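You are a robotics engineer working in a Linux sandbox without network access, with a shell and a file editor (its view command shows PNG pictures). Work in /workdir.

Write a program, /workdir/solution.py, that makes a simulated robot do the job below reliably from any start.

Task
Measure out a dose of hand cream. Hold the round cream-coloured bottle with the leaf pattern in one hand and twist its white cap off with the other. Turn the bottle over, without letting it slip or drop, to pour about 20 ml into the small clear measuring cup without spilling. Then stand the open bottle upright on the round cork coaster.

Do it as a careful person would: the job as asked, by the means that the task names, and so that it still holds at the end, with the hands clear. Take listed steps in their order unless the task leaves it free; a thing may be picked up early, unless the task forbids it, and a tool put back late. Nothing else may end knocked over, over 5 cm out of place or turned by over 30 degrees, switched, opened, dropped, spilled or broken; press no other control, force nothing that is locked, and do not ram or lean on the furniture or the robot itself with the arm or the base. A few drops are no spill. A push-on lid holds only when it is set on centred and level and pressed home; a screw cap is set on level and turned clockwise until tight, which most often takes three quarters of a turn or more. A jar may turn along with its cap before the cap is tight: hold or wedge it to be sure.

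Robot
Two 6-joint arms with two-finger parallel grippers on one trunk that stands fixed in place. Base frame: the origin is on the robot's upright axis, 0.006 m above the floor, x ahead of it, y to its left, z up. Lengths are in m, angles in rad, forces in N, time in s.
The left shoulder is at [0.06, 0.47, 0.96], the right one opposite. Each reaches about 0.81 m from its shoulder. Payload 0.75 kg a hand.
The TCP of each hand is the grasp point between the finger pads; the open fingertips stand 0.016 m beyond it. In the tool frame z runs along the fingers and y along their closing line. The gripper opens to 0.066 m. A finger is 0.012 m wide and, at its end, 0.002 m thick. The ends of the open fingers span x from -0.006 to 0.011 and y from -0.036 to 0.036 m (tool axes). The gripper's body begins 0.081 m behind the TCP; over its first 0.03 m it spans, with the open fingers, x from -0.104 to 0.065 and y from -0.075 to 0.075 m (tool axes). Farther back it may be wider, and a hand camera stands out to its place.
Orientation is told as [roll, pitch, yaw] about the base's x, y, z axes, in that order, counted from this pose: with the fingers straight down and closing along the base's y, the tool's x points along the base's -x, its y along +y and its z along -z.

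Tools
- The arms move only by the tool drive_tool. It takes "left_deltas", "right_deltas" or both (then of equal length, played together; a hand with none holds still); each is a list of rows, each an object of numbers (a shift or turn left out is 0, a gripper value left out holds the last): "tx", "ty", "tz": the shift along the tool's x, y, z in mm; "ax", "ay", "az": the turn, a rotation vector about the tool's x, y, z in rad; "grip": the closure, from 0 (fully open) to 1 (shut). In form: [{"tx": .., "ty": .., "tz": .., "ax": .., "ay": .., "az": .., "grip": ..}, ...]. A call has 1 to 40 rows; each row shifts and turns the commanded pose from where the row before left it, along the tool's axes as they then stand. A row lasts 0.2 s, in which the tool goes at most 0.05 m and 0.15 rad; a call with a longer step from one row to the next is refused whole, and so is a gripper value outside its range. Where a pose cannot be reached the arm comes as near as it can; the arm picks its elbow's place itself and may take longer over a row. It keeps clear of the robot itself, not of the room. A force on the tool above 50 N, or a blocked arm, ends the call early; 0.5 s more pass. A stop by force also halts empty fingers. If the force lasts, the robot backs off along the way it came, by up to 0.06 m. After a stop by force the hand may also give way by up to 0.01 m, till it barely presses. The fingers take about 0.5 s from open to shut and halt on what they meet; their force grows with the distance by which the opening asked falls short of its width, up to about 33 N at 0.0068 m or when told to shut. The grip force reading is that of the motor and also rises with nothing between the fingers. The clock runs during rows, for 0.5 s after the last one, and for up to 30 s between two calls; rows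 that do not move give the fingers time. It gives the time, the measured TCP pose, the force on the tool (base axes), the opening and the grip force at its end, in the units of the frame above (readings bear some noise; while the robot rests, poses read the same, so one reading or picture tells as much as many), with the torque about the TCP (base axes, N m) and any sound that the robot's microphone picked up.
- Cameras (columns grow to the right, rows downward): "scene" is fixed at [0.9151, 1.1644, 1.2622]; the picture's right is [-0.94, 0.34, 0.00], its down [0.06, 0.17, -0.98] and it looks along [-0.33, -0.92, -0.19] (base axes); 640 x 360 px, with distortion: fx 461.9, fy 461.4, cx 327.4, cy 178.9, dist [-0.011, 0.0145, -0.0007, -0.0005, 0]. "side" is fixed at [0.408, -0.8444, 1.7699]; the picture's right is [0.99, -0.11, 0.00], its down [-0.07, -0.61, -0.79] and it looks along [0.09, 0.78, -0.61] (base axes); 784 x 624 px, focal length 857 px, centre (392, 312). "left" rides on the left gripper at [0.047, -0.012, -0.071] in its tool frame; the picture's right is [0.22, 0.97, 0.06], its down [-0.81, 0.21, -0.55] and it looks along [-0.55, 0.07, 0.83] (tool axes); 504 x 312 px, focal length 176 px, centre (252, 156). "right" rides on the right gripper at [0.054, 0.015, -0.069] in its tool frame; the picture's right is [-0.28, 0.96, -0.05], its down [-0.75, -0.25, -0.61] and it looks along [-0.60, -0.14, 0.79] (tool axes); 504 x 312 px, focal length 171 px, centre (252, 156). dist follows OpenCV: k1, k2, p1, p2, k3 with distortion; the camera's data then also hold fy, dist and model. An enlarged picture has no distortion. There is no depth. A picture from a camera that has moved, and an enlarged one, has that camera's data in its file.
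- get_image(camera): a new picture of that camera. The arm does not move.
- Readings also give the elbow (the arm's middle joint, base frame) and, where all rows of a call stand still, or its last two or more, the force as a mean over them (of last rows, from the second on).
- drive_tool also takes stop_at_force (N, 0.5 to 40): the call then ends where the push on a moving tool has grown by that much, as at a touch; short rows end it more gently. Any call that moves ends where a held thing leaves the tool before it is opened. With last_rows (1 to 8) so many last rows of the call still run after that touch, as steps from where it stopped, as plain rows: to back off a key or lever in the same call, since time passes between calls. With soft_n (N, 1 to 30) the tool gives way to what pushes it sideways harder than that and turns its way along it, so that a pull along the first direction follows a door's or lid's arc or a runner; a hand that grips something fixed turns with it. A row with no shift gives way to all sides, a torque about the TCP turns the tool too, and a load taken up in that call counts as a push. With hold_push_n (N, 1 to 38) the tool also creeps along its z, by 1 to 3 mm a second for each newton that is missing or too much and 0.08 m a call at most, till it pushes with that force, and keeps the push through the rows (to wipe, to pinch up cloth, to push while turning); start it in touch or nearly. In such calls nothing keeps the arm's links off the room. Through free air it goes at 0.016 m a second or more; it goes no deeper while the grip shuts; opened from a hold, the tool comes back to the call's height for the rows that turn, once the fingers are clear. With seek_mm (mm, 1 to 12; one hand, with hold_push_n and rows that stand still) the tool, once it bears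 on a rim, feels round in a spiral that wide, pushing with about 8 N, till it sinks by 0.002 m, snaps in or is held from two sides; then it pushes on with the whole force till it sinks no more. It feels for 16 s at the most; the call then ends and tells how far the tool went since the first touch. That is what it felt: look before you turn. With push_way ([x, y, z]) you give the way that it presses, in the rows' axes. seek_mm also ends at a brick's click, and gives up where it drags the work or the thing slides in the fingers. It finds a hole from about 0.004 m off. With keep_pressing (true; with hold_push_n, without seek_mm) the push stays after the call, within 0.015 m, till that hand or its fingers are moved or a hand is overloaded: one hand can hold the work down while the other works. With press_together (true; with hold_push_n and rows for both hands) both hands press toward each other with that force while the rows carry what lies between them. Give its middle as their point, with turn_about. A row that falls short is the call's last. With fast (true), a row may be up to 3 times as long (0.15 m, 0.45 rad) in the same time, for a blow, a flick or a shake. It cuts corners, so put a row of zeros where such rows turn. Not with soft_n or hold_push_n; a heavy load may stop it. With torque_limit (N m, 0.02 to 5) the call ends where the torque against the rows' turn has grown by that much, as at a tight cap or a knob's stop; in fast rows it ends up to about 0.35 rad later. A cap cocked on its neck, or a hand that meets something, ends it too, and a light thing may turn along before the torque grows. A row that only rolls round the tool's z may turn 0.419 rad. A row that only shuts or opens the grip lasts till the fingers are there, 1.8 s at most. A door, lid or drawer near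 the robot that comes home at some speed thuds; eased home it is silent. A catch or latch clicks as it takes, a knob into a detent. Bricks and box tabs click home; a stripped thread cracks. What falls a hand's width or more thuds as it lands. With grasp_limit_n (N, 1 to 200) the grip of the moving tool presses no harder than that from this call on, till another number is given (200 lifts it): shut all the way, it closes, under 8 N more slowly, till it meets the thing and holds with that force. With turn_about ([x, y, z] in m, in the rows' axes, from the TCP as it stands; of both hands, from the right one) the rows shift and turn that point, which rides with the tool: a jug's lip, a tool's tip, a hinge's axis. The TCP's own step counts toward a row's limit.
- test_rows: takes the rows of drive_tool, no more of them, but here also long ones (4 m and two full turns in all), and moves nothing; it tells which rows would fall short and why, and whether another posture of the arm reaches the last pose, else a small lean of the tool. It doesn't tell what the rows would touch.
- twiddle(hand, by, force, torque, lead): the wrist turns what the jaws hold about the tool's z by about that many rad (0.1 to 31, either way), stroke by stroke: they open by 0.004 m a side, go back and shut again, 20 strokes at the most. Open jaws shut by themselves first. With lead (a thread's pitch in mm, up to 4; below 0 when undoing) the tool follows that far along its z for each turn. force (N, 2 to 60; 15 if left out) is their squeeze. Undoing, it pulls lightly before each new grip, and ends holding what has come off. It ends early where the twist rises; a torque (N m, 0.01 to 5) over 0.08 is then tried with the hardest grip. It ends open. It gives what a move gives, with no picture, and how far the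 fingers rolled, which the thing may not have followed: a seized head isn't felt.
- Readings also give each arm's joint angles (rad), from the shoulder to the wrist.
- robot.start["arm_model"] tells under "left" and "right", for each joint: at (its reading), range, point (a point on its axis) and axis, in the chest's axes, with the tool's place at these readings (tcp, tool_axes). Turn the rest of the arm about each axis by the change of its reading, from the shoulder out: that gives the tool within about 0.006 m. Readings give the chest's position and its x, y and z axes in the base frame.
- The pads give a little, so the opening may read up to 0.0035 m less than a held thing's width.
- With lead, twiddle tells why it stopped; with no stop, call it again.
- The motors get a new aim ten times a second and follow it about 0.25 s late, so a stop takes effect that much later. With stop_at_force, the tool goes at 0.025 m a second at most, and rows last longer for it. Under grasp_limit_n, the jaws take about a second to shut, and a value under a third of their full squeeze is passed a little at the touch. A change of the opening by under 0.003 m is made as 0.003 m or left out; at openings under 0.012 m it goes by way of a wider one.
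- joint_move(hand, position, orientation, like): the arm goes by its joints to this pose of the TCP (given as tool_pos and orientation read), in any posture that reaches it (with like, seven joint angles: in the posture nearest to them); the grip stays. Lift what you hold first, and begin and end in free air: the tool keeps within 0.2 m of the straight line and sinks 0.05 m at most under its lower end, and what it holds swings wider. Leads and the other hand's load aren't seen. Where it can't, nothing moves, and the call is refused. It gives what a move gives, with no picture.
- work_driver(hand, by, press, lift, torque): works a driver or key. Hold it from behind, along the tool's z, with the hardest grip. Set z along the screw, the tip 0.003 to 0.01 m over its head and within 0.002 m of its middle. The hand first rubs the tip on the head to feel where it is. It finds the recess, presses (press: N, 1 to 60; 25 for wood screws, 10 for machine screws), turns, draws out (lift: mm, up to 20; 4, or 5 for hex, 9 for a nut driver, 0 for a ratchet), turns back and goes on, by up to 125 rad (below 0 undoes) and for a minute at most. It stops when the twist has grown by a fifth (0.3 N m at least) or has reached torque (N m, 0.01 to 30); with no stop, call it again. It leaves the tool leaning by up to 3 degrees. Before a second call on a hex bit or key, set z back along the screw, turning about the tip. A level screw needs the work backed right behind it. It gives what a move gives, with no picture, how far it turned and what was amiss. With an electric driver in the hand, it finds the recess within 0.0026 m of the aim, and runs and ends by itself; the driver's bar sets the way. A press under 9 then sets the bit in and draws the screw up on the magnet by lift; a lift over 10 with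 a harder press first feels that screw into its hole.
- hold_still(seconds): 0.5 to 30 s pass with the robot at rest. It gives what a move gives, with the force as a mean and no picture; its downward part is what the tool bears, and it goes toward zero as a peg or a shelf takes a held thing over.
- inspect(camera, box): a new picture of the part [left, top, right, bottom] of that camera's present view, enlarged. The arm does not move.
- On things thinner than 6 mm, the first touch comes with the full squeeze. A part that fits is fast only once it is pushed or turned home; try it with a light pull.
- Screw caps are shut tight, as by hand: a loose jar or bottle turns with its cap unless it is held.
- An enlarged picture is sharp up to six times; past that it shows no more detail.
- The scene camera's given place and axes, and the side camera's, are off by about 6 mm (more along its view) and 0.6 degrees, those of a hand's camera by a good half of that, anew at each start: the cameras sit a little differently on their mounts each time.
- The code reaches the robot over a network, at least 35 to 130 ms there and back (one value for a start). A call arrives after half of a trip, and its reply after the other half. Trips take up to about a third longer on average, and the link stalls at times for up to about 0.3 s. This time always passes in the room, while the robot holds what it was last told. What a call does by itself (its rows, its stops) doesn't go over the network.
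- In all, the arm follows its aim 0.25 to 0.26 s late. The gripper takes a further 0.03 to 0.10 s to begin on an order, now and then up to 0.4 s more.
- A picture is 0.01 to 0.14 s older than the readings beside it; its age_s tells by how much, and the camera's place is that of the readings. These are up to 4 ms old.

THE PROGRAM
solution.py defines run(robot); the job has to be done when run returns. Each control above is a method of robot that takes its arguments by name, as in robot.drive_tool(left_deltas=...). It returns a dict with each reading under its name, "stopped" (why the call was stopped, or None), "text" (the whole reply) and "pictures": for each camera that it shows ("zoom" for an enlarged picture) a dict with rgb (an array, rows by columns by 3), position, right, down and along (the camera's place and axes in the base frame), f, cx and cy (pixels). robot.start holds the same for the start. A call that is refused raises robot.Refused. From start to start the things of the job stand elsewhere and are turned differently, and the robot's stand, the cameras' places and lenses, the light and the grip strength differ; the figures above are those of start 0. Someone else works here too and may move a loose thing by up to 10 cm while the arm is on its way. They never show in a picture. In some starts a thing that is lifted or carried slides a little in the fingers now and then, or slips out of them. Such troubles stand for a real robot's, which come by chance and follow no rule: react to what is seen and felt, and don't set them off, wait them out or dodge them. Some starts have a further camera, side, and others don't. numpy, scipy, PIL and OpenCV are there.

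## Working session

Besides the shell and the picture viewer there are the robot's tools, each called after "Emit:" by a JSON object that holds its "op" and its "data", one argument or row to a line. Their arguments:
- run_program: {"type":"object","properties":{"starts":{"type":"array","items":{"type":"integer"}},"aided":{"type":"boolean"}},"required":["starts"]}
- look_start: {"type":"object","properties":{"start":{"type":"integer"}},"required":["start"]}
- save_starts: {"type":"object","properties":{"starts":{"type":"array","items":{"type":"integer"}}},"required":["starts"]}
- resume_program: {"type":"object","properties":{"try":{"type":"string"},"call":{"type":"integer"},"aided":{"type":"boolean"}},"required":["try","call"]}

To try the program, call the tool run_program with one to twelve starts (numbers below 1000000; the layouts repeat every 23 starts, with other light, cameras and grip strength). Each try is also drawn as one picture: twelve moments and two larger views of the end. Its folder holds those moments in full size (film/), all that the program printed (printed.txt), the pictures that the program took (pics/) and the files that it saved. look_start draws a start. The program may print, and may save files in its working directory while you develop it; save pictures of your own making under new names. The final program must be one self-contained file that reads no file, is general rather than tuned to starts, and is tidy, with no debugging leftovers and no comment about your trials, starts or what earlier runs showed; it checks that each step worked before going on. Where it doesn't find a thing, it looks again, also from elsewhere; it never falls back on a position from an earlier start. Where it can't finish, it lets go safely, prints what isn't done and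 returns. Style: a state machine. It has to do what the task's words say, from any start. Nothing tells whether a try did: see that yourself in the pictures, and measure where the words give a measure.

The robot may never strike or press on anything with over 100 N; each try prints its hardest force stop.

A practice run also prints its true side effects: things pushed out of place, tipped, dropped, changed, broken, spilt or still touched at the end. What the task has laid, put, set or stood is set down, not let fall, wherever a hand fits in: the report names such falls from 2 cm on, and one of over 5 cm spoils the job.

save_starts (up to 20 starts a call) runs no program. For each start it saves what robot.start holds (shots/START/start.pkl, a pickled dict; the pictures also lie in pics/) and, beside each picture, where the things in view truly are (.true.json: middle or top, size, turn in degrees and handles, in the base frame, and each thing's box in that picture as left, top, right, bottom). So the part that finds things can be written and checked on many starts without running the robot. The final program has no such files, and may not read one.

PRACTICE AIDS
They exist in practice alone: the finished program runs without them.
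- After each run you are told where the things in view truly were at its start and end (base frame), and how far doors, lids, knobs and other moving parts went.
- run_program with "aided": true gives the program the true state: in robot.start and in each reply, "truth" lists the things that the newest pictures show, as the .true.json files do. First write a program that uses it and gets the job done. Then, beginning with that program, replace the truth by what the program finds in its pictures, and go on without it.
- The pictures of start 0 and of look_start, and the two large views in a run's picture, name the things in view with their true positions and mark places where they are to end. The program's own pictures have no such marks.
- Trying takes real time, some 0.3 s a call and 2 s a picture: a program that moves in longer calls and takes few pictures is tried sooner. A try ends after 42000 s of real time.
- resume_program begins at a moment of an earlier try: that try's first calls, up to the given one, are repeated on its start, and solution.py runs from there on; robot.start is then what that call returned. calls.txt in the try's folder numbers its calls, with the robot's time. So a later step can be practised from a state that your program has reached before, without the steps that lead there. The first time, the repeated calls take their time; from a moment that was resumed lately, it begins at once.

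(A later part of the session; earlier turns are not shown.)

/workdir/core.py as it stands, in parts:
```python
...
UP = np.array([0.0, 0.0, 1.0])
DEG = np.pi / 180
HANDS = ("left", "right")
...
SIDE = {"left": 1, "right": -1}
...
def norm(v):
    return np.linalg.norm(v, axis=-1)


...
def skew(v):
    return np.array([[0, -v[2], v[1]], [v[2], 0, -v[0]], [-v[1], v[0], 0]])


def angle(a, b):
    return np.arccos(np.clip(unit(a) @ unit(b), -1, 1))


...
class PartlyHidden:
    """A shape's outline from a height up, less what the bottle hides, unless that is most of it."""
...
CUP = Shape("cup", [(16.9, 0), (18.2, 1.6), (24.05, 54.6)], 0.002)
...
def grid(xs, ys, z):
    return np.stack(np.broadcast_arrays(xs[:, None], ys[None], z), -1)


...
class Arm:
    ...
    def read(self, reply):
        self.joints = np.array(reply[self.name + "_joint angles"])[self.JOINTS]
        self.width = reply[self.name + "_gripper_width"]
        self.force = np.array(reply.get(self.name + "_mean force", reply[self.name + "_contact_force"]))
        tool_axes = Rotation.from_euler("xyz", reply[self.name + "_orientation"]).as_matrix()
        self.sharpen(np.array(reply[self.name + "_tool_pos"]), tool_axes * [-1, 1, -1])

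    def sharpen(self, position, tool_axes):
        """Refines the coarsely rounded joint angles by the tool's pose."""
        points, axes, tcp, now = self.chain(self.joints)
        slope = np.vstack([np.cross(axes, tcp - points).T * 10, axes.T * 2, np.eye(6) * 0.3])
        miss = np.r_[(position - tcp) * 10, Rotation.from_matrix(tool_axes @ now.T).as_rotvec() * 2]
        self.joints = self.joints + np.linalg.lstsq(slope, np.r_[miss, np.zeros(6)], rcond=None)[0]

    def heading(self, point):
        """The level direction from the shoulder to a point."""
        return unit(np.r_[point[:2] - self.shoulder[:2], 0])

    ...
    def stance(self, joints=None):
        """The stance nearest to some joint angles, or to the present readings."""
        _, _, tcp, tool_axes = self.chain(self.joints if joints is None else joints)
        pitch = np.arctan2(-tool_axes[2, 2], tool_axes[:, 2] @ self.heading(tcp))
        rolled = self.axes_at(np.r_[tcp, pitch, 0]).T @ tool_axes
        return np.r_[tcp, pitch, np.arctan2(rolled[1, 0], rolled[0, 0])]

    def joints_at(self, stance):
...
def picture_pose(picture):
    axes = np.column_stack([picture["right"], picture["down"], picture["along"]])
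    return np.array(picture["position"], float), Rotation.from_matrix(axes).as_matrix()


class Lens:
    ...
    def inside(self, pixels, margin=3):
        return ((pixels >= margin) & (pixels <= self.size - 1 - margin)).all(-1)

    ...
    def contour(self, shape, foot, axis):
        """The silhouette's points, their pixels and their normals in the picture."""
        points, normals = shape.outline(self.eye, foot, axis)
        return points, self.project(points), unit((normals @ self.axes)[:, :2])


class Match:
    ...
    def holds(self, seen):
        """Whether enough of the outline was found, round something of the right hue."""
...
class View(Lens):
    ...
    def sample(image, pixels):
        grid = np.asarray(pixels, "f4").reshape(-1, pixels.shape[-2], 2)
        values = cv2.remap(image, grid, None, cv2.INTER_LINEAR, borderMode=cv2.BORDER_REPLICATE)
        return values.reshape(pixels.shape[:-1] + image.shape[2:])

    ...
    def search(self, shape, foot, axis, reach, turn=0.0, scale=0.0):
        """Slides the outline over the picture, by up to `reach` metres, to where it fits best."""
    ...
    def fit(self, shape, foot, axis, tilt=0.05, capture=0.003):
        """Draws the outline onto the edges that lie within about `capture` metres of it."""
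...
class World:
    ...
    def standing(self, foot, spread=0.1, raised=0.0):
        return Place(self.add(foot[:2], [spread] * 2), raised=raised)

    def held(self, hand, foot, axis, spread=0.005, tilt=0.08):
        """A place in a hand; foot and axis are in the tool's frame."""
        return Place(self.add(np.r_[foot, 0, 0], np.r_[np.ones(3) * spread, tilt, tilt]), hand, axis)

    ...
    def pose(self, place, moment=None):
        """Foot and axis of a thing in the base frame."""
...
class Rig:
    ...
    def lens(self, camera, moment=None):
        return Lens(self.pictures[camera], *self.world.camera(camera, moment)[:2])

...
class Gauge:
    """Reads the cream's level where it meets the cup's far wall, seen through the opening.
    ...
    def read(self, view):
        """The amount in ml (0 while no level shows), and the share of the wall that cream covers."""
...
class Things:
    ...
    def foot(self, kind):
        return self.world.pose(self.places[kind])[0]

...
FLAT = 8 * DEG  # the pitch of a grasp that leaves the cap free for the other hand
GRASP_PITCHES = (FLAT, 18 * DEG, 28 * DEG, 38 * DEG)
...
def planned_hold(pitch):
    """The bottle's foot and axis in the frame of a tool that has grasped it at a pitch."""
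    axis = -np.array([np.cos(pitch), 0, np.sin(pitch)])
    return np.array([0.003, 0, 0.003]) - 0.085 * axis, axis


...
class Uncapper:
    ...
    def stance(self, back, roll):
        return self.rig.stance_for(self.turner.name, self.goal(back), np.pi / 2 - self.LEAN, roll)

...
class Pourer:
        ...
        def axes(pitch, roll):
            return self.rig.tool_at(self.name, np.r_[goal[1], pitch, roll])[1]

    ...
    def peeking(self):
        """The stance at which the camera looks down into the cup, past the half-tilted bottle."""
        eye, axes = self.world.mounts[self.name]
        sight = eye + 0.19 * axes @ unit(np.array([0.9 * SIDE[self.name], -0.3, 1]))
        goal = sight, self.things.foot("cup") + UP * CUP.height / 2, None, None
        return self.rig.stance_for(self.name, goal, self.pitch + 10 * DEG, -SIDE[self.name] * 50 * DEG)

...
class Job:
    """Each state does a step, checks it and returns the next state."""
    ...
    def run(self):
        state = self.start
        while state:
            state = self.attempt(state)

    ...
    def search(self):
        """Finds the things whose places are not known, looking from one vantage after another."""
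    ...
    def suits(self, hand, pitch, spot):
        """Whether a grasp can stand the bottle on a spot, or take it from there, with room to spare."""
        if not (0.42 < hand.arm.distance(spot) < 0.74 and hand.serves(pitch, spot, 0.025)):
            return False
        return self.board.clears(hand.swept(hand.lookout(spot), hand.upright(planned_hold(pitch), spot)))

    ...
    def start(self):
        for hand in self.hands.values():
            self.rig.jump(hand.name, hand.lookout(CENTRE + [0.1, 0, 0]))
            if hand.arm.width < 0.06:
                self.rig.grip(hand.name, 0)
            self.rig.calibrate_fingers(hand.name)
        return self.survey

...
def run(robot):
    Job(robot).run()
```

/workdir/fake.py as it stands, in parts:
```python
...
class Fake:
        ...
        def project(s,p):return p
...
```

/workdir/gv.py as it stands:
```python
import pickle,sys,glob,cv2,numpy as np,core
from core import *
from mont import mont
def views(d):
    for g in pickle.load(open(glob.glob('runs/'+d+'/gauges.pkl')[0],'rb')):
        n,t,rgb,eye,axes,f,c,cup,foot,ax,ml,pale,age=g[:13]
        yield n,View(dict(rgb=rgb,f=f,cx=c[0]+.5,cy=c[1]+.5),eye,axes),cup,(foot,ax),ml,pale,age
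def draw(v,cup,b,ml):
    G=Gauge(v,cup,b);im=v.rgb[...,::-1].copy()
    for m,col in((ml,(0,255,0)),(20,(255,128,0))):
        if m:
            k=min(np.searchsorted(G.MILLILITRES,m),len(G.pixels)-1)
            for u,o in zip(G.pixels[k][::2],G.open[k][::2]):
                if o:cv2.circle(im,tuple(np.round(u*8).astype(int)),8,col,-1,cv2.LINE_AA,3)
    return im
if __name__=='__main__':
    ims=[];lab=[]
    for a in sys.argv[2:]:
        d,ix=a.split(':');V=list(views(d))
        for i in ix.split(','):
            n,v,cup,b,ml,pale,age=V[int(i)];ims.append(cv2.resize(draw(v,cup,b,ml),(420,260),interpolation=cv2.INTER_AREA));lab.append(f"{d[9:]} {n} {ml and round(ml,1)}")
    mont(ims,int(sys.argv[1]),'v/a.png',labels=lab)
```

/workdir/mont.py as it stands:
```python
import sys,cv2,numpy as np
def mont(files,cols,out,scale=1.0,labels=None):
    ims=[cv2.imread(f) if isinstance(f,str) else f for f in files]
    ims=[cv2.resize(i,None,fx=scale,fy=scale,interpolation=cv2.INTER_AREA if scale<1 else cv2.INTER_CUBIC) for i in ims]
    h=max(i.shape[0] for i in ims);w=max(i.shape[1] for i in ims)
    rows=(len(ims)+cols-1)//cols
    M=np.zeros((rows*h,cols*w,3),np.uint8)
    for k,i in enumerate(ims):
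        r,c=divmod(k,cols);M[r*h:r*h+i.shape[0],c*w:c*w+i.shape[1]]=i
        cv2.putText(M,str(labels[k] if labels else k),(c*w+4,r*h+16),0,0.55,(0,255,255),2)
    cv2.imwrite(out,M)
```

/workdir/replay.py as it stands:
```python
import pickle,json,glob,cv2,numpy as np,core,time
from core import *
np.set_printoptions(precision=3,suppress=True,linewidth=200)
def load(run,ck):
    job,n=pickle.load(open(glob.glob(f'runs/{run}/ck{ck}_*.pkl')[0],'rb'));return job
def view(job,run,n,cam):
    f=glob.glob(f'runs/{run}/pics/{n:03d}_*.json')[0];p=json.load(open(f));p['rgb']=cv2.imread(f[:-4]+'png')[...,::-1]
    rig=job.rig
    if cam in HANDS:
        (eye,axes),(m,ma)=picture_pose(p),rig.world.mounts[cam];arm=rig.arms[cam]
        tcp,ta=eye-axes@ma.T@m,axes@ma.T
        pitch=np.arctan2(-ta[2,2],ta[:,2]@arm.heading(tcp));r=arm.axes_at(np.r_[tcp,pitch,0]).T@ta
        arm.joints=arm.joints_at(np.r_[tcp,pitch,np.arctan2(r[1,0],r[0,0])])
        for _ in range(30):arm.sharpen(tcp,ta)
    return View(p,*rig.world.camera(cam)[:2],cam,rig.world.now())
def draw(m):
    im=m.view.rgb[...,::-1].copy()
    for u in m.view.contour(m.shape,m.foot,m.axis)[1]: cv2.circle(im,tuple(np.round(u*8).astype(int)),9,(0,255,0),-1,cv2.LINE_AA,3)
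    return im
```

Emit:
{"op": "run_program", "data": {
  "starts": [231,233,234,238,240,244],
  "aided": false
}}

```text
start 231: the program ran to its end; ended at 209 s after 232 calls; force stops 0; side effects: none; picture: runs/023_start231/film.png
truly, at the start (base frame, m): hand cream bottle middle [0.473, -0.033, 0.962], turned -23.0 degrees; measuring cup middle [0.62, -0.16, 0.906], turned 147.0 degrees; cork coaster middle [0.703, 0.116, 0.88], turned 76.0 degrees; lid middle [0.473, -0.033, 1.041], turned -23.0 degrees
truly, at the end (base frame, m): hand cream bottle middle [0.703, 0.112, 0.967], turned -12.0 degrees; measuring cup middle [0.62, -0.16, 0.906], turned 147.0 degrees; cork coaster middle [0.704, 0.115, 0.88], turned 76.0 degrees; lid middle [0.439, 0.158, 0.886], turned 159.0 degrees; rechargeable lantern middle [0.443, 0.626, 0.993], turned -34.0 degrees; lantern switch middle [0.415, 0.585, 0.913], turned to -7.0 degrees (shut -7.0, open 7.0)
truly, parts that move: second sideboard drawer slides from 0 (shut) to 288 (open) mm: 0 at the start, 0 to 0 on the way, 0 at the end; third sideboard drawer slides from 0 (shut) to 288 (open) mm: 0 at the start, 0 to 0 on the way, 0 at the end; first sideboard drawer slides from 0 (shut) to 288 (open) mm: 0 at the start, 0 to 0 on the way, 0 at the end; lantern switch turns from -7 (shut) to 7 (open) degrees: -7 at the start, -7 to -7 on the way, -7 at the end
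The cup holds 22.1 ml.

start 233: the program ran to its end; ended at 200 s after 203 calls; force stops 0; side effects: none; picture: runs/023_start233/film.png
truly, at the start (base frame, m): hand cream bottle middle [0.527, 0.127, 0.97], turned 58.0 degrees; measuring cup middle [0.628, -0.15, 0.913], turned -161.0 degrees; cork coaster middle [0.742, 0.139, 0.888], turned -1.0 degrees; lid middle [0.527, 0.127, 1.049], turned 58.0 degrees; radio volume knob middle [0.658, -0.605, 0.941], turned to 0.0 degrees (shut 0.0, open 270.0); table lamp middle [0.55, -0.789, 1.096], turned -96.0 degrees
truly, at the end (base frame, m): hand cream bottle middle [0.743, 0.136, 0.974], turned 67.0 degrees; measuring cup middle [0.628, -0.15, 0.913], turned -161.0 degrees; cork coaster middle [0.742, 0.139, 0.888], turned -1.0 degrees; lid middle [0.433, 0.163, 0.894], turned -121.0 degrees
truly, parts that move: radio volume knob turns from 0 (shut) to 270 (open) degrees: 0 at the start, 0 to 0 on the way, 0 at the end; second sideboard drawer slides from 0 (shut) to 288 (open) mm: 0 at the start, 0 to 0 on the way, 0 at the end; first sideboard drawer slides from 0 (shut) to 288 (open) mm: 0 at the start, 0 to 0 on the way, 0 at the end; third sideboard drawer slides from 0 (shut) to 288 (open) mm: 0 at the start, 0 to 0 on the way, 0 at the end
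The cup holds 20.8 ml.

start 234: the program ran to its end; ended at 202 s after 189 calls; force stops 0; side effects: cream pump is still touched; picture: runs/023_start234/film.png
truly, at the start (base frame, m): hand cream bottle middle [0.589, -0.041, 0.963], turned -74.0 degrees; measuring cup middle [0.602, -0.164, 0.907], turned -97.0 degrees; cork coaster middle [0.665, 0.179, 0.881], turned 38.0 degrees; lid middle [0.589, -0.041, 1.042], turned -74.0 degrees
truly, at the end (base frame, m): hand cream bottle middle [0.45, -0.379, 1.083], turned -100.0 degrees; measuring cup middle [0.602, -0.164, 0.907], turned -97.0 degrees; cork coaster middle [0.665, 0.179, 0.881], turned 38.0 degrees; third sideboard drawer middle [0.612, -0.353, 0.741], slid to 0.0 (shut 0.0, open 0.288); radio volume knob middle [0.794, -0.541, 0.935], turned to 0.0 degrees (shut 0.0, open 270.0); radio middle [0.834, -0.48, 0.975], turned -79.0 degrees; lid middle [0.437, 0.162, 0.887], turned 112.0 degrees; radio tuning knob middle [0.803, -0.587, 0.935], turned to 0.0 degrees (shut 0.0, open 270.0)
truly, parts that move: second sideboard drawer slides from 0 (shut) to 288 (open) mm: 0 at the start, 0 to 0 on the way, 0 at the end; third sideboard drawer slides from 0 (shut) to 288 (open) mm: 0 at the start, 0 to 0 on the way, 0 at the end; first sideboard drawer slides from 0 (shut) to 288 (open) mm: 0 at the start, 0 to 0 on the way, 0 at the end; radio volume knob turns from 0 (shut) to 270 (open) degrees: 0 at the start, 0 to 0 on the way, 0 at the end; radio tuning knob turns from 0 (shut) to 270 (open) degrees: 0 at the start, 0 to 0 on the way, 0 at the end
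The cup holds 19.3 ml.
hand_over: Trouble('there is no way to get the bottle to where it is needed')
hand_over: Trouble('there is no way to get the bottle to where it is needed')
hand_over: Trouble('there is no way to get the bottle to where it is needed')
hand_over: Trouble('there is no way to get the bottle to where it is needed')
hand_over: Trouble('there is no way to get the bottle to where it is needed')
hand_over: Trouble('there is no way to get the bottle to where it is needed')
hand_over: Trouble('there is no way to get the bottle to where it is needed')
hand_over: Trouble('there is no way to get the bottle to where it is needed')
set_aside: Trouble('there is no bare spot for the bottle')
Not done: standing the bottle on the coaster.

start 238: the program ran to its end; ended at 235 s after 233 calls; force stops 0; side effects: none; picture: runs/023_start238/film.png
truly, at the start (base frame, m): hand cream bottle middle [0.616, 0.055, 0.958], turned -168.0 degrees; measuring cup middle [0.593, -0.271, 0.902], turned 9.0 degrees; cork coaster middle [0.577, 0.204, 0.877], turned 0.0 degrees; lid middle [0.616, 0.055, 1.038], turned -168.0 degrees
truly, at the end (base frame, m): hand cream bottle middle [0.578, 0.204, 0.963], turned -151.0 degrees; measuring cup middle [0.593, -0.271, 0.902], turned 9.0 degrees; cork coaster middle [0.578, 0.205, 0.876], turned 1.0 degrees; lid middle [0.451, 0.154, 0.882], turned 18.0 degrees
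truly, parts that move: second sideboard drawer slides from 0 (shut) to 288 (open) mm: 0 at the start, 0 to 0 on the way, 0 at the end; third sideboard drawer slides from 0 (shut) to 288 (open) mm: 0 at the start, 0 to 0 on the way, 0 at the end; first sideboard drawer slides from 0 (shut) to 288 (open) mm: 0 at the start, 0 to 0 on the way, 0 at the end; radio volume knob turns from 0 (shut) to 270 (open) degrees: 0 at the start, 0 to 0 on the way, 0 at the end; radio tuning knob turns from 0 (shut) to 270 (open) degrees: 0 at the start, 0 to 0 on the way, 0 at the end; lantern switch turns from -7 (shut) to 7 (open) degrees: -7 at the start, -7 to -7 on the way, -7 at the end
pour: Moved('cup')
The cup holds 26.1 ml.

start 240: the program ran to its end; ended at 177 s after 194 calls; force stops 0; side effects: none; picture: runs/023_start240/film.png
truly, at the start (base frame, m): hand cream bottle middle [0.613, -0.099, 0.955], turned 132.0 degrees; measuring cup middle [0.58, -0.368, 0.898], turned -69.0 degrees; cork coaster middle [0.521, 0.116, 0.873], turned 141.0 degrees; rechargeable lantern middle [0.523, 0.533, 0.986], turned -131.0 degrees; lantern switch middle [0.486, 0.565, 0.906], turned to -7.0 degrees (shut -7.0, open 7.0); lid middle [0.613, -0.099, 1.034], turned 132.0 degrees
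truly, at the end (base frame, m): hand cream bottle middle [0.521, 0.119, 0.959], turned 150.0 degrees; measuring cup middle [0.58, -0.368, 0.898], turned -69.0 degrees; cork coaster middle [0.522, 0.117, 0.873], turned 141.0 degrees; lid middle [0.456, 0.222, 0.879], turned -26.0 degrees
truly, parts that move: lantern switch turns from -7 (shut) to 7 (open) degrees: -7 at the start, -7 to -7 on the way, -7 at the end; second sideboard drawer slides from 0 (shut) to 288 (open) mm: 0 at the start, 0 to 0 on the way, 0 at the end; third sideboard drawer slides from 0 (shut) to 288 (open) mm: 0 at the start, 0 to 0 on the way, 0 at the end; first sideboard drawer slides from 0 (shut) to 288 (open) mm: 0 at the start, 0 to 0 on the way, 0 at the end; radio volume knob turns from 0 (shut) to 270 (open) degrees: 0 at the start, 0 to 0 on the way, 0 at the end; radio tuning knob turns from 0 (shut) to 270 (open) degrees: 0 at the start, 0 to 0 on the way, 0 at the end
The cup holds 20.0 ml.

start 244: the program ran to its end; ended at 199 s after 209 calls; force stops 0; side effects: none; picture: runs/023_start244/film.png
truly, at the start (base frame, m): hand cream bottle middle [0.444, 0.052, 0.967], turned 113.0 degrees; measuring cup middle [0.569, -0.252, 0.911], turned 91.0 degrees; cork coaster middle [0.674, 0.059, 0.886], turned -161.0 degrees; lid middle [0.444, 0.052, 1.047], turned 113.0 degrees
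truly, at the end (base frame, m): hand cream bottle middle [0.674, 0.056, 0.972], turned 126.0 degrees; measuring cup middle [0.569, -0.252, 0.911], turned 91.0 degrees; cork coaster middle [0.674, 0.058, 0.886], turned -161.0 degrees; lid middle [0.467, 0.153, 0.891], turned -70.0 degrees
truly, parts that move: lantern switch turns from -7 (shut) to 7 (open) degrees: -7 at the start, -7 to -7 on the way, -7 at the end; second sideboard drawer slides from 0 (shut) to 288 (open) mm: 0 at the start, 0 to 0 on the way, 0 at the end; first sideboard drawer slides from 0 (shut) to 288 (open) mm: 0 at the start, 0 to 0 on the way, 0 at the end; third sideboard drawer slides from 0 (shut) to 288 (open) mm: 0 at the start, 0 to 0 on the way, 0 at the end; radio volume knob turns from 0 (shut) to 270 (open) degrees: 0 at the start, 0 to 0 on the way, 0 at the end; radio tuning knob turns from 0 (shut) to 270 (open) degrees: 0 at the start, 0 to 0 on the way, 0 at the end
The cup holds 18.8 ml.
stand: Trouble('out of reach')
```

```bash
cd /workdir; ls -la --time-style=full-iso runs/023*/printed.txt | cut -c35-; cat > cl.py <<'E'
import sys
L=[l.split() for l in open('runs/'+sys.argv[1]+'/calls.txt') if l[0].isdigit()];lo,hi=map(int,sys.argv[2:4])
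print(*[f"{l[0]}{l[3][0]}{float(l[1])-float(p[1]):.1f}" for p,l in zip(L,L[1:]) if lo<=int(l[0])<=hi])
E
python3 cl.py 023_start238 95 205; ls runs/023_start238/pics/*.png | sed 's/.*\///;s/_zoom.png//' | tail -95 | tr '\n' ' '; cat sp.py
```

```text
01-05 04:41:27.756833252 +0000 runs/023_start231/printed.txt
01-05 04:34:07.904817175 +0000 runs/023_start233/printed.txt
01-05 04:41:58.332834369 +0000 runs/023_start234/printed.txt
01-05 04:49:18.152850444 +0000 runs/023_start238/printed.txt
01-05 04:38:01.860825726 +0000 runs/023_start240/printed.txt
01-05 04:42:09.076834762 +0000 runs/023_start244/printed.txt
95d1.2 96d1.6 97d5.9 98d3.2 99d4.0 100d1.6 101d1.2 102d1.5 103d2.0 104d1.4 105d4.2 106d3.5 107i0.1 108i0.2 109d1.6 110i0.1 111i0.2 112i0.2 113i0.2 114i0.2 115i0.1 116i0.1 117d1.3 118d2.1 119i0.0 120d0.9 121i0.1 122d0.8 123i0.1 124d0.9 125i0.1 126d0.8 127i0.1 128d0.8 129i0.1 130d0.9 131i0.1 132d0.8 133i0.1 134d0.9 135i0.1 136d0.8 137i0.1 138d0.9 139i0.0 140d0.9 141i0.1 142d0.8 143i0.1 144d0.9 145i0.1 146d0.8 147i0.1 148d1.0 149i0.1 150d0.8 151i0.1 152i0.1 153i0.1 154i0.1 155d2.1 156d2.6 157i0.1 158i0.2 159d2.9 160i0.1 161i0.2 162d1.7 163i0.1 164i0.2 165i0.3 166i0.1 167i0.2 168i0.1 169i0.1 170d2.1 171i0.1 172d3.5 173d1.6 174i0.1 175i0.2 176d1.8 177i0.1 178i0.2 179i0.2 180i0.2 181i0.2 182i0.1 183i0.1 184d2.1 185i0.1 186d3.5 187d1.6 188i0.1 189i0.2 190d1.5 191d3.0 192i0.1 193i0.2 194i0.2 195d1.5 196d1.2 197d1.2 198d1.3 199d1.2 200d2.2 201d2.2 202d4.8 203d4.0 204i0.1 205d2.3
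044 045 046_right.png 047 048 049 052_right.png 053 054 056_right.png 057 058 061_right.png 062 063 064 068 070 072 083 084 085 089 092 094 126 127 129 130 131 132 133 134 135 138 141 143 145 147 149 151 153 155 158 160 162 164 166 168 170 172 173 174 175 179 180 182 183 185 186 188 189 190 191 192 194 197 198 201 202 203 204 205 206 207 209 212 213 217 218 219 231 233 235 242 243 244 246 247 248 249 259 260 261 262 import sys,glob,os,cv2
from mont import mont
d=sorted(glob.glob('runs/*'),key=os.path.getmtime)[-1] if sys.argv[1]=='-' else sorted(glob.glob('runs/'+sys.argv[1]+'*'))[0]
cols=int(sys.argv[2]);w=min(784,1700//cols)
fs=[]
for a in sys.argv[3:]:
    lo,hi=(a.split('-')*2)[:2]
    for n in range(int(lo),int(hi)+1): fs+=sorted(glob.glob(f'{d}/pics/{n:03d}_*.png'))
ims=[cv2.imread(f) for f in fs];ims=[cv2.resize(i,None,fx=(k:=min(w/i.shape[1],w*.66/i.shape[0])),fy=k,interpolation=cv2.INTER_CUBIC) for i in ims]
mont(ims,cols,'v/a.png',labels=[os.path.basename(f)[:-4] for f in fs]);print(d,len(fs))
```

View /workdir/runs/023_start234/film.png

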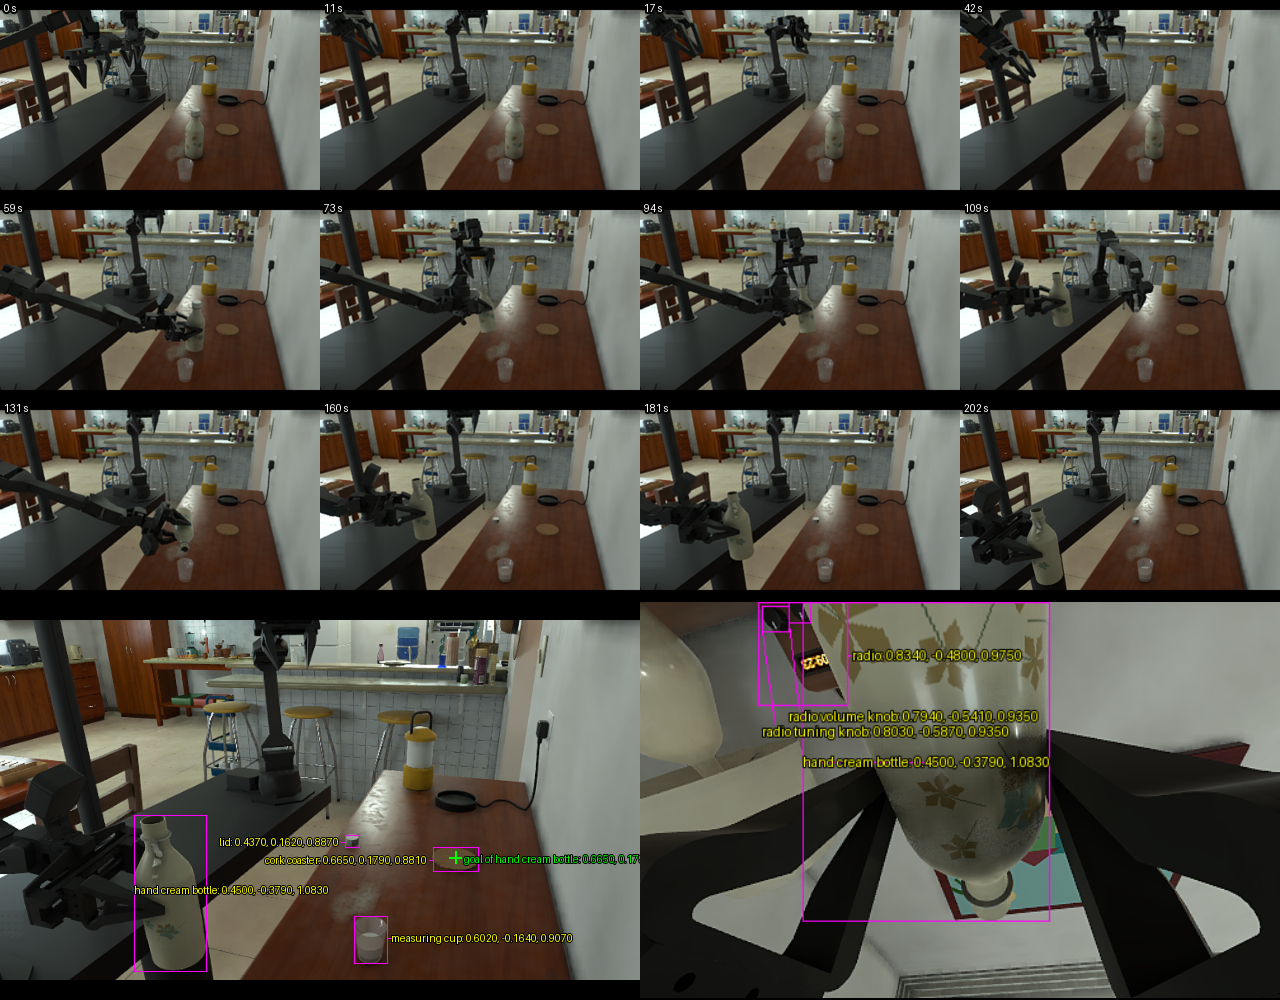

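Emit:
{"op": "save_starts", "data": {
  "starts": [234,244]
}}

```text
shots/234: start.pkl, pics/000_scene.true.json, pics/000_right.true.json, pics/000_left.true.json, pics/000_side.true.json
shots/244: start.pkl, pics/000_scene.true.json, pics/000_right.true.json, pics/000_left.true.json, pics/000_side.true.json
```

```bash
cd /workdir && cat > rs.py <<'E'
"""replays the survey of a run from its pictures"""
import sys,json,glob,pickle,cv2
from fake import *
def survey(run):
    st=int(run.split('start')[1]);d=pickle.load(open(f'shots/{st}/start.pkl','rb'));f=Fake(d);J=f.job=Job(f);f.state='s'
    F=iter([x for x in sorted(glob.glob(f'runs/{run}/pics/*.json')) if not x.split('/')[-1].startswith('000') and 'true' not in x])
    def pic(camera,box=None):
        x=next(F);p=json.load(open(x));p['rgb']=cv2.imread(x[:-4]+'png')[...,::-1];assert ('zoom' in x)==(box is not None),x
        if camera in HANDS:
            (eye,axes),(m,ma)=picture_pose(p),J.rig.world.mounts[camera]
            for _ in range(8):J.rig.arms[camera].sharpen(eye-axes@ma.T@m,axes@ma.T)
        return {'pictures':{camera:p,'zoom':p}}
    f.get_image=f.inspect=pic
    B=core.Board
    def board(*a):J.args=a;return B(*a)
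    core.Board=board;J.start();J.survey();core.Board=B;return J
def draw(b,k=5):
    im=np.zeros(b.margin.shape+(3,),'u1');im[...,1]=np.minimum(b.margin*3000+60*(b.margin>0),255)
    for c in b.tall:im[int(round((c[0]-.3)/.01)),int(round((c[1]+.7)/.01)),2]=255
    return cv2.resize(im[::-1,::-1],None,fx=k,fy=k,interpolation=0)
if __name__=='__main__':
    J=survey(sys.argv[1]);print({k:J.things.foot(k) for k in J.KINDS});J.rig.robot=None;pickle.dump(J,open('job.pkl','wb'))
    from mont import mont
    c=grid(np.arange(.3,.9,.01/3),np.arange(-.7,.7,.01/3),J.rig.world.table)
    mont([draw(J.board,3)]+[np.ascontiguousarray((v.sample(v.rgb,v.project(c))*v.inside(v.project(c))[...,None])[::-1,::-1,::-1]) for v in J.args[0][:8]],3,'v/a.png')
E
python3 rs.py 023_start234; cp v/a.png v/b.png; python3 sp.py 023_start238 5 170 172-175 180 194 198 209 213
```

```text
{'bottle': array([ 0.592, -0.041,  0.881]), 'cup': array([ 0.605, -0.164,  0.881]), 'coaster': array([0.667, 0.179, 0.881])}
runs/023_start238 10
```

View /workdir/v/b.png

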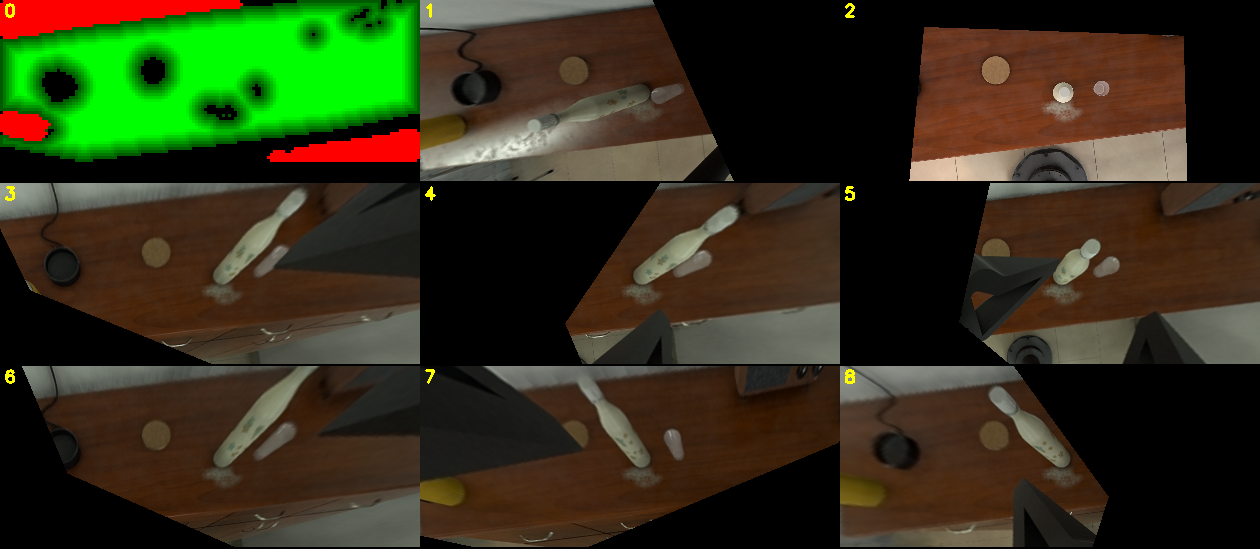

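View /workdir/v/a.png

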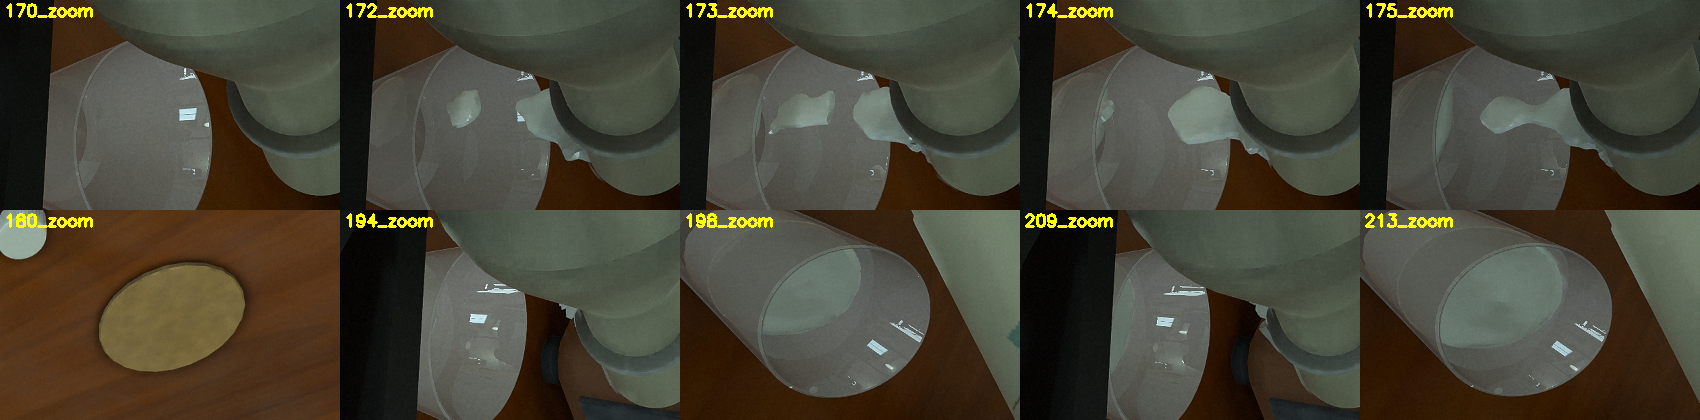

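```bash
cd /workdir && cat > t29.py <<'E'
from rs import *
J=pickle.load(open('job.pkl','rb'));R,L=J.hands['right'],J.hands['left'];R.arm.loaded=True;J.things.places['cap']=J.rig.world.standing(np.array([.437,.162]))
for x in np.arange(.68,.43,-.02):
    o=''
    for y in np.arange(.14,-.15,-.02):
        s=np.r_[x,y,J.rig.world.table];m=J.board.margin[int(round((x-.3)/.01)),int(round((y+.7)/.01))]
        o+=('R' if J.suits(R,FLAT,s) else '.')+('L' if any(J.suits(L,p,s) for p in GRASP_PITCHES) else '.')+'%d '%min(9,m*100)
    print('%.2f'%x,o)
E
python3 t29.py; python3 cl.py 023_start244 165 209
```

```text
0.68 .L1 .L3 .L5 .L7 ..9 ..9 ..9 ..9 ..9 ..9 ..9 ..9 ..8 ..7 ..6 
0.66 .L1 .L3 .L5 .L7 .L9 .L9 ..9 ..9 ..9 ..9 ..9 ..8 ..7 ..5 ..4 
0.64 .L1 .L3 .L5 .L7 .L9 .L9 .L9 ..9 ..9 ..9 ..9 ..7 ..5 ..4 ..2 
0.62 .L2 .L4 .L5 .L7 .L9 .L8 .L7 .L7 ..7 ..7 ..7 ..7 ..5 ..3 ..1 
0.60 .L4 .L5 .L7 .L8 .L7 .L6 .L5 .L5 .L5 ..5 ..5 ..5 ..5 ..3 ..1 
0.58 .L5 .L7 .L8 .L8 .L6 .L5 .L3 .L3 .L3 .L3 ..3 ..3 ..4 ..4 ..2 
0.56 .L7 .L8 .L9 .L7 .L5 .L3 .L2 .L1 .L1 .L2 .L1 ..1 ..2 ..4 ..3 
0.54 .L9 .L9 .L9 .L7 .L5 .L3 .L1 .L0 .L0 .L0 .L0 .L0 ..1 ..3 ..5 
0.52 .L9 .L9 .L9 .L7 .L5 .L3 .L2 .L1 .L1 .L0 .L0 .L0 .L1 ..3 ..5 
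0.50 .L9 .L9 .L9 .L8 .L6 .L5 .L3 .L3 .L2 .L1 .L1 .L1 .L2 .L3 ..5 
0.48 .L8 RL8 .L8 .L7 .L7 .L6 .L5 .L5 .L3 .L3 .L3 .L3 .L3 .L5 ..5 
0.46 RL6 RL6 .L6 .L5 .L5 .L5 .L5 .L5 .L4 .L4 .L4 .L3 .L3 .L3 .L3 
0.44 RL4 RL4 RL4 .L4 .L3 .L3 .L3 .L3 .L2 .L2 .L2 .L2 .L1 .L1 .L1 
165i0.1 166d1.5 167d1.2 168d1.1 169d1.2 170d1.1 171d1.2 172d2.2 173d4.3 174d3.4 175i0.0 176d2.3 177i0.0 178d1.5 179i0.0 180d1.3 181d1.2 182d1.3 183d2.2 184d1.4 185i0.0 186d2.8 187i0.1 188i0.1 189i0.2 190i0.2 191d1.2 192d1.2 193d1.1 194d1.2 195d1.2 196d1.1 197d2.2 198d1.9 199d1.2 200d2.1 201d3.4 202j0.8 203i0.1 204i0.2 205i0.1 206i0.2 207i0.1 208i0.1 209i0.2
```

Emit:
{"op": "save_starts", "data": {
  "starts": [231,233,238,240]
}}

```text
shots/231: start.pkl, pics/000_scene.true.json, pics/000_right.true.json, pics/000_left.true.json, pics/000_side.true.json
shots/233: start.pkl, pics/000_scene.true.json, pics/000_right.true.json, pics/000_left.true.json, pics/000_side.true.json
shots/238: start.pkl, pics/000_scene.true.json, pics/000_right.true.json, pics/000_left.true.json, pics/000_side.true.json
shots/240: start.pkl, pics/000_scene.true.json, pics/000_right.true.json, pics/000_left.true.json, pics/000_side.true.json
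```

```bash
cd /workdir && cat > rg.py <<'E'
"""rebuilds the gauge frames of a run from its pictures"""
from rs import *
import replay
def frames(run):
    J=survey(run);rig=J.rig;out=[];cup=J.things.foot('cup');T=[l.split() for l in open(f'runs/{run}/calls.txt') if l[0].isdigit()]
    T=[float(l[1]) for l in T if l[3] in('inspect','get_image')];F=[x for x in sorted(glob.glob(f'runs/{run}/pics/*.json')) if not x.split('/')[-1].startswith('000')];assert len(T)==len(F)
    for t,x in zip(T,F):
        p=json.load(open(x));eye,axes=picture_pose(p);n=int(x.split('/')[-1][:3])
        if t<100 or 'zoom' not in x or norm(eye-cup)>.27:continue
        for h in HANDS:
            ta=axes@rig.world.mounts[h][1].T
            if abs(ta[:,2]@skew(UP)@rig.arms[h].heading(eye-ta@rig.world.mounts[h][0]))<.04 and ta[2,0]>-.8:break
        else:continue
        rig.arms[h].loaded=True;v=replay.view(J,run,n,h);b=rig.world.pose(rig.world.held(h,*planned_hold(FLAT)))[:2]
        sh=PartlyHidden(CUP,b,.03);m=v.fit(sh,*v.search(sh,cup,UP,.012),.01)
        out.append((n,t,v,m,b))
    pickle.dump([(n,t,v.rgb,v.eye,v.axes,v.f,v.centre,m.foot,*b,0.,0,0) for n,t,v,m,b in out],open(f'runs/{run}/gauges.pkl','wb'))
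    return out
if __name__=='__main__':
  for run in sys.argv[1:]:
    print('\n##',run,end=' ');lo=[];lt=0;Fr=frames(run)
    for i,(n,t,v,m,b) in enumerate(Fr):
        try:a,c=Gauge(v,m.foot,b).read(v)
        except Trouble:a,c=0,0
        px=v.contour(m.shape,m.foot,m.axis)[1];px=.7*px+.3*v.project(m.foot+m.axis*.027);hu=v.sample(v.tints,px)[v.inside(px),:2]
        lo.append((m.share,m.seen,*np.median(hu,0)));tl=angle(b[1],UP)/DEG
        if not m.holds(.4):print(f'[FAIL {n} {np.round(lo[-1],2)}]',end=' ')
        elif (a or c>.02) and (t-lt>.35 or i+1==len(Fr) or Fr[i+1][1]-t>.6):lt=t;print(f'{tl:.0f}°{t%100:.1f}:'+(f'{a:.1f}' if a else f'c{c*100:.0f}'),end=' ')
    print('min',np.min(lo,0).round(2))
E
python3 rg.py 023_start238 023_start231 023_start233 > g0.txt 2>&1 & python3 rg.py 023_start234 023_start240 023_start244 > g1.txt 2>&1; wait; cat g0.txt g1.txt | cut -c1-900
```

```text
## 023_start238 [FAIL 132 [ 0.25  0.25 -0.1   0.09]] 116°51.0:c11 [FAIL 173 [ 0.75  0.37 -0.01  0.07]] [FAIL 174 [ 0.79  0.39 -0.01  0.08]] [FAIL 175 [ 0.74  0.35 -0.02  0.07]] 53°59.3:11.3 53°59.5:11.2 [FAIL 189 [ 0.25  0.25 -0.1   0.1 ]] 52°69.7:16.9 52°69.9:16.8 [FAIL 204 [ 0.26  0.26 -0.11  0.1 ]] 98°75.0:15.2 52°80.2:26.2 52°80.4:26.1 min [ 0.25  0.25 -0.11  0.06]

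## 023_start231 [FAIL 131 [0.23 0.23 0.01 0.02]] 116°47.8:c8 116°48.4:c12 116°48.8:c6 116°49.2:c8 116°49.9:c40 116°50.4:7.4 116°50.8:9.6 116°51.2:11.2 116°51.6:12.7 116°52.0:13.9 116°52.4:14.9 116°52.8:16.4 116°53.2:17.4 50°56.9:22.1 50°57.1:22.1 min [ 0.23  0.23  0.01 -0.02]

## 023_start233 [FAIL 128 [0.22 0.22 0.01 0.04]] 114°42.9:c9 114°43.3:c24 114°43.7:7.6 114°43.9:10.6 48°47.3:20.9 49°47.4:20.8 min [ 0.22  0.22  0.01 -0.02]

## 023_start234 [FAIL 127 [ 0.32  0.32 -0.04  0.1 ]] 116°47.4:c7 116°47.9:1.3 116°48.3:6.0 116°48.7:8.7 116°49.0:11.4 50°52.6:19.4 50°52.7:19.3 min [ 0.32  0.32 -0.04  0.07]

## 023_start240 [FAIL 129 [ 0.22  0.22 -0.09  0.16]] 116°47.9:c15 116°48.3:c9 116°48.7:6.9 116°49.1:9.9 116°49.6:12.1 116°50.1:14.1 116°50.6:16.1 55°54.3:19.9 55°54.5:20.0 min [ 0.22  0.22 -0.09  0.14]

## 023_start244 [FAIL 126 [0.24 0.24 0.   0.07]] 117°39.2:c15 117°39.6:4.0 117°40.0:8.9 117°40.1:10.2 52°43.5:18.8 52°43.7:18.8 min [0.24 0.24 0.   0.04]
```

```bash
cd /workdir && cat > t30.py <<'E'
from gv import *
import replay
ims=[]
for n,v,cup,b,*_ in views('023_start238'):
    if n==170:c0=cup
    if n in(170,173,175):
        sh=PartlyHidden(CUP,b,.03);m=v.fit(sh,*v.search(sh,c0,UP,.008),.01);px=v.contour(sh,m.foot,m.axis)[1]
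        print(n,m.share,m.seen,len(px),v.inside(px).mean(),(m.foot-c0)*1e3);ims.append(replay.draw(m))
mont(ims,3,'v/a.png')
E
python3 t30.py
```

```text
170 1.0 0.5283018867924528 53 0.5283018867924528 [ 0.014 -0.011 -0.018]
173 0.75 0.3673469387755102 49 0.4897959183673469 [ 0.18   0.358 -0.171]
175 0.75 0.3673469387755102 49 0.4897959183673469 [ 0.287  0.272 -0.312]
```

View /workdir/v/a.png

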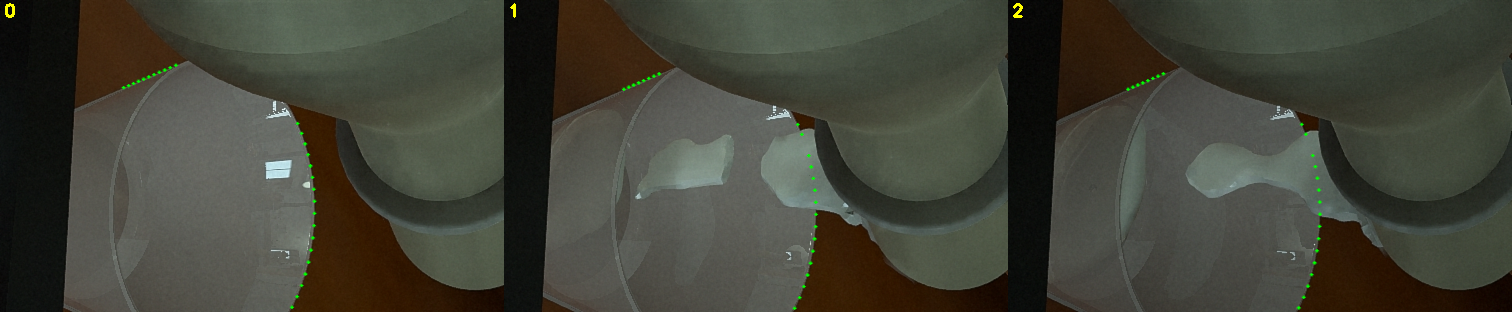

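```bash
cd /workdir && cat > t31.py <<'E'
from rs import *
import os
R=[]
for st in sorted(map(int,os.listdir('shots'))):
    d,t=load(st)
    if 'measuring cup' not in t:continue
    J=Job(Fake(d));W=J.rig.world;c=np.array(t['measuring cup']['centre']);W.values[W.top]=c[2]-.0273
    for h in HANDS:
        J.things.places['cup']=W.standing(np.r_[.6,.25*SIDE[h]]);p=J.pourers[h];cup=J.things.foot('cup');r=[];pl=W.held(h,*planned_hold(FLAT))
        for pitch in (5,10,15,20,25,30,-1):
            p.pitch=(pitch if pitch>0 else 20)*DEG;s=p.stance(116*DEG) if pitch>0 else p.peeking();mo={h:(p.hand.arm.joints_at(s),False)};L=J.rig.lens(h,mo);b=W.pose(pl,mo)[:2]
            G=Gauge(L,cup,b);px=L.contour(PartlyHidden(CUP,b,.03),cup,UP)[1];r+=[G.open[np.searchsorted(G.MILLILITRES,14)].sum(),100*L.inside(px).mean()]
        R.append([st,h=='right']+r)
R=np.array(R)
for h in(0,1):
    X=R[R[:,1]==h];print(len(X));print(np.percentile(X[:,2:],[0,10,50],axis=0).astype(int))
print(R[R[:,0]==238].astype(int))
E
python3 t31.py
```

```text
66
[[ 20  55  27  57  35  50  26  40  21  57  16 100  21 100]
 [ 33  67  37  73  39 100  29 100  23 100  18 100  25 100]
 [ 35 100  39 100  41 100  34 100  26 100  21 100  33 100]]
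66
[[ 19  55  26  48  27  33  23  18  17  46  12 100  23 100]
 [ 26  60  34  58  33  49  26  75  20 100  16 100  27 100]
 [ 35  74  39 100  41 100  29 100  23 100  18 100  33 100]]
[[238   0  37  70  41  90  41 100  35 100  27 100  22 100  39 100]
 [238   1  20  57  26  54  33  49  30  35  23  62  18 100  39 100]]
```

```bash
cd /workdir && grep -h "TEXT" runs/*/printed.txt | cut -c1-330 | sort -u | head -12; grep -h STOPPED runs/*/printed.txt | cut -c1-200 | head; python3 sp.py 023_start244 6 222-240
```

```text
[100] TEXT heard: thud, thud, click, click
[100] TEXT left hand out of reach, approached as far as the arm can: row 5 (row 5: the arm is stretched; short by 0.003 m and 0.0 rad)
[130] TEXT right hand out of reach, approached as far as the arm can: row 2 (row 2: the arm can't take that pose from this posture; short by 0.01 m and 0.07 rad)
[137] TEXT right hand out of reach, approached as far as the arm can: row 3 (row 3: the arm can't take that pose from this posture; short by 0.014 m and 0.07 rad)
[160] TEXT right hand out of reach, approached as far as the arm can: row 4 (row 4: the arm can't take that pose from this posture; short by 0.001 m and 0.07 rad)
[94] TEXT left hand out of reach, approached as far as the arm can: row 17 (row 17: the arm is stretched; short by 0.004 m and 0.052 rad)
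[94] STOPPED drive_tool stopped in row 5 (left hand): the arm was blocked (hand on the other arm); the commanded pose is now the measured one
runs/023_start244 7
```

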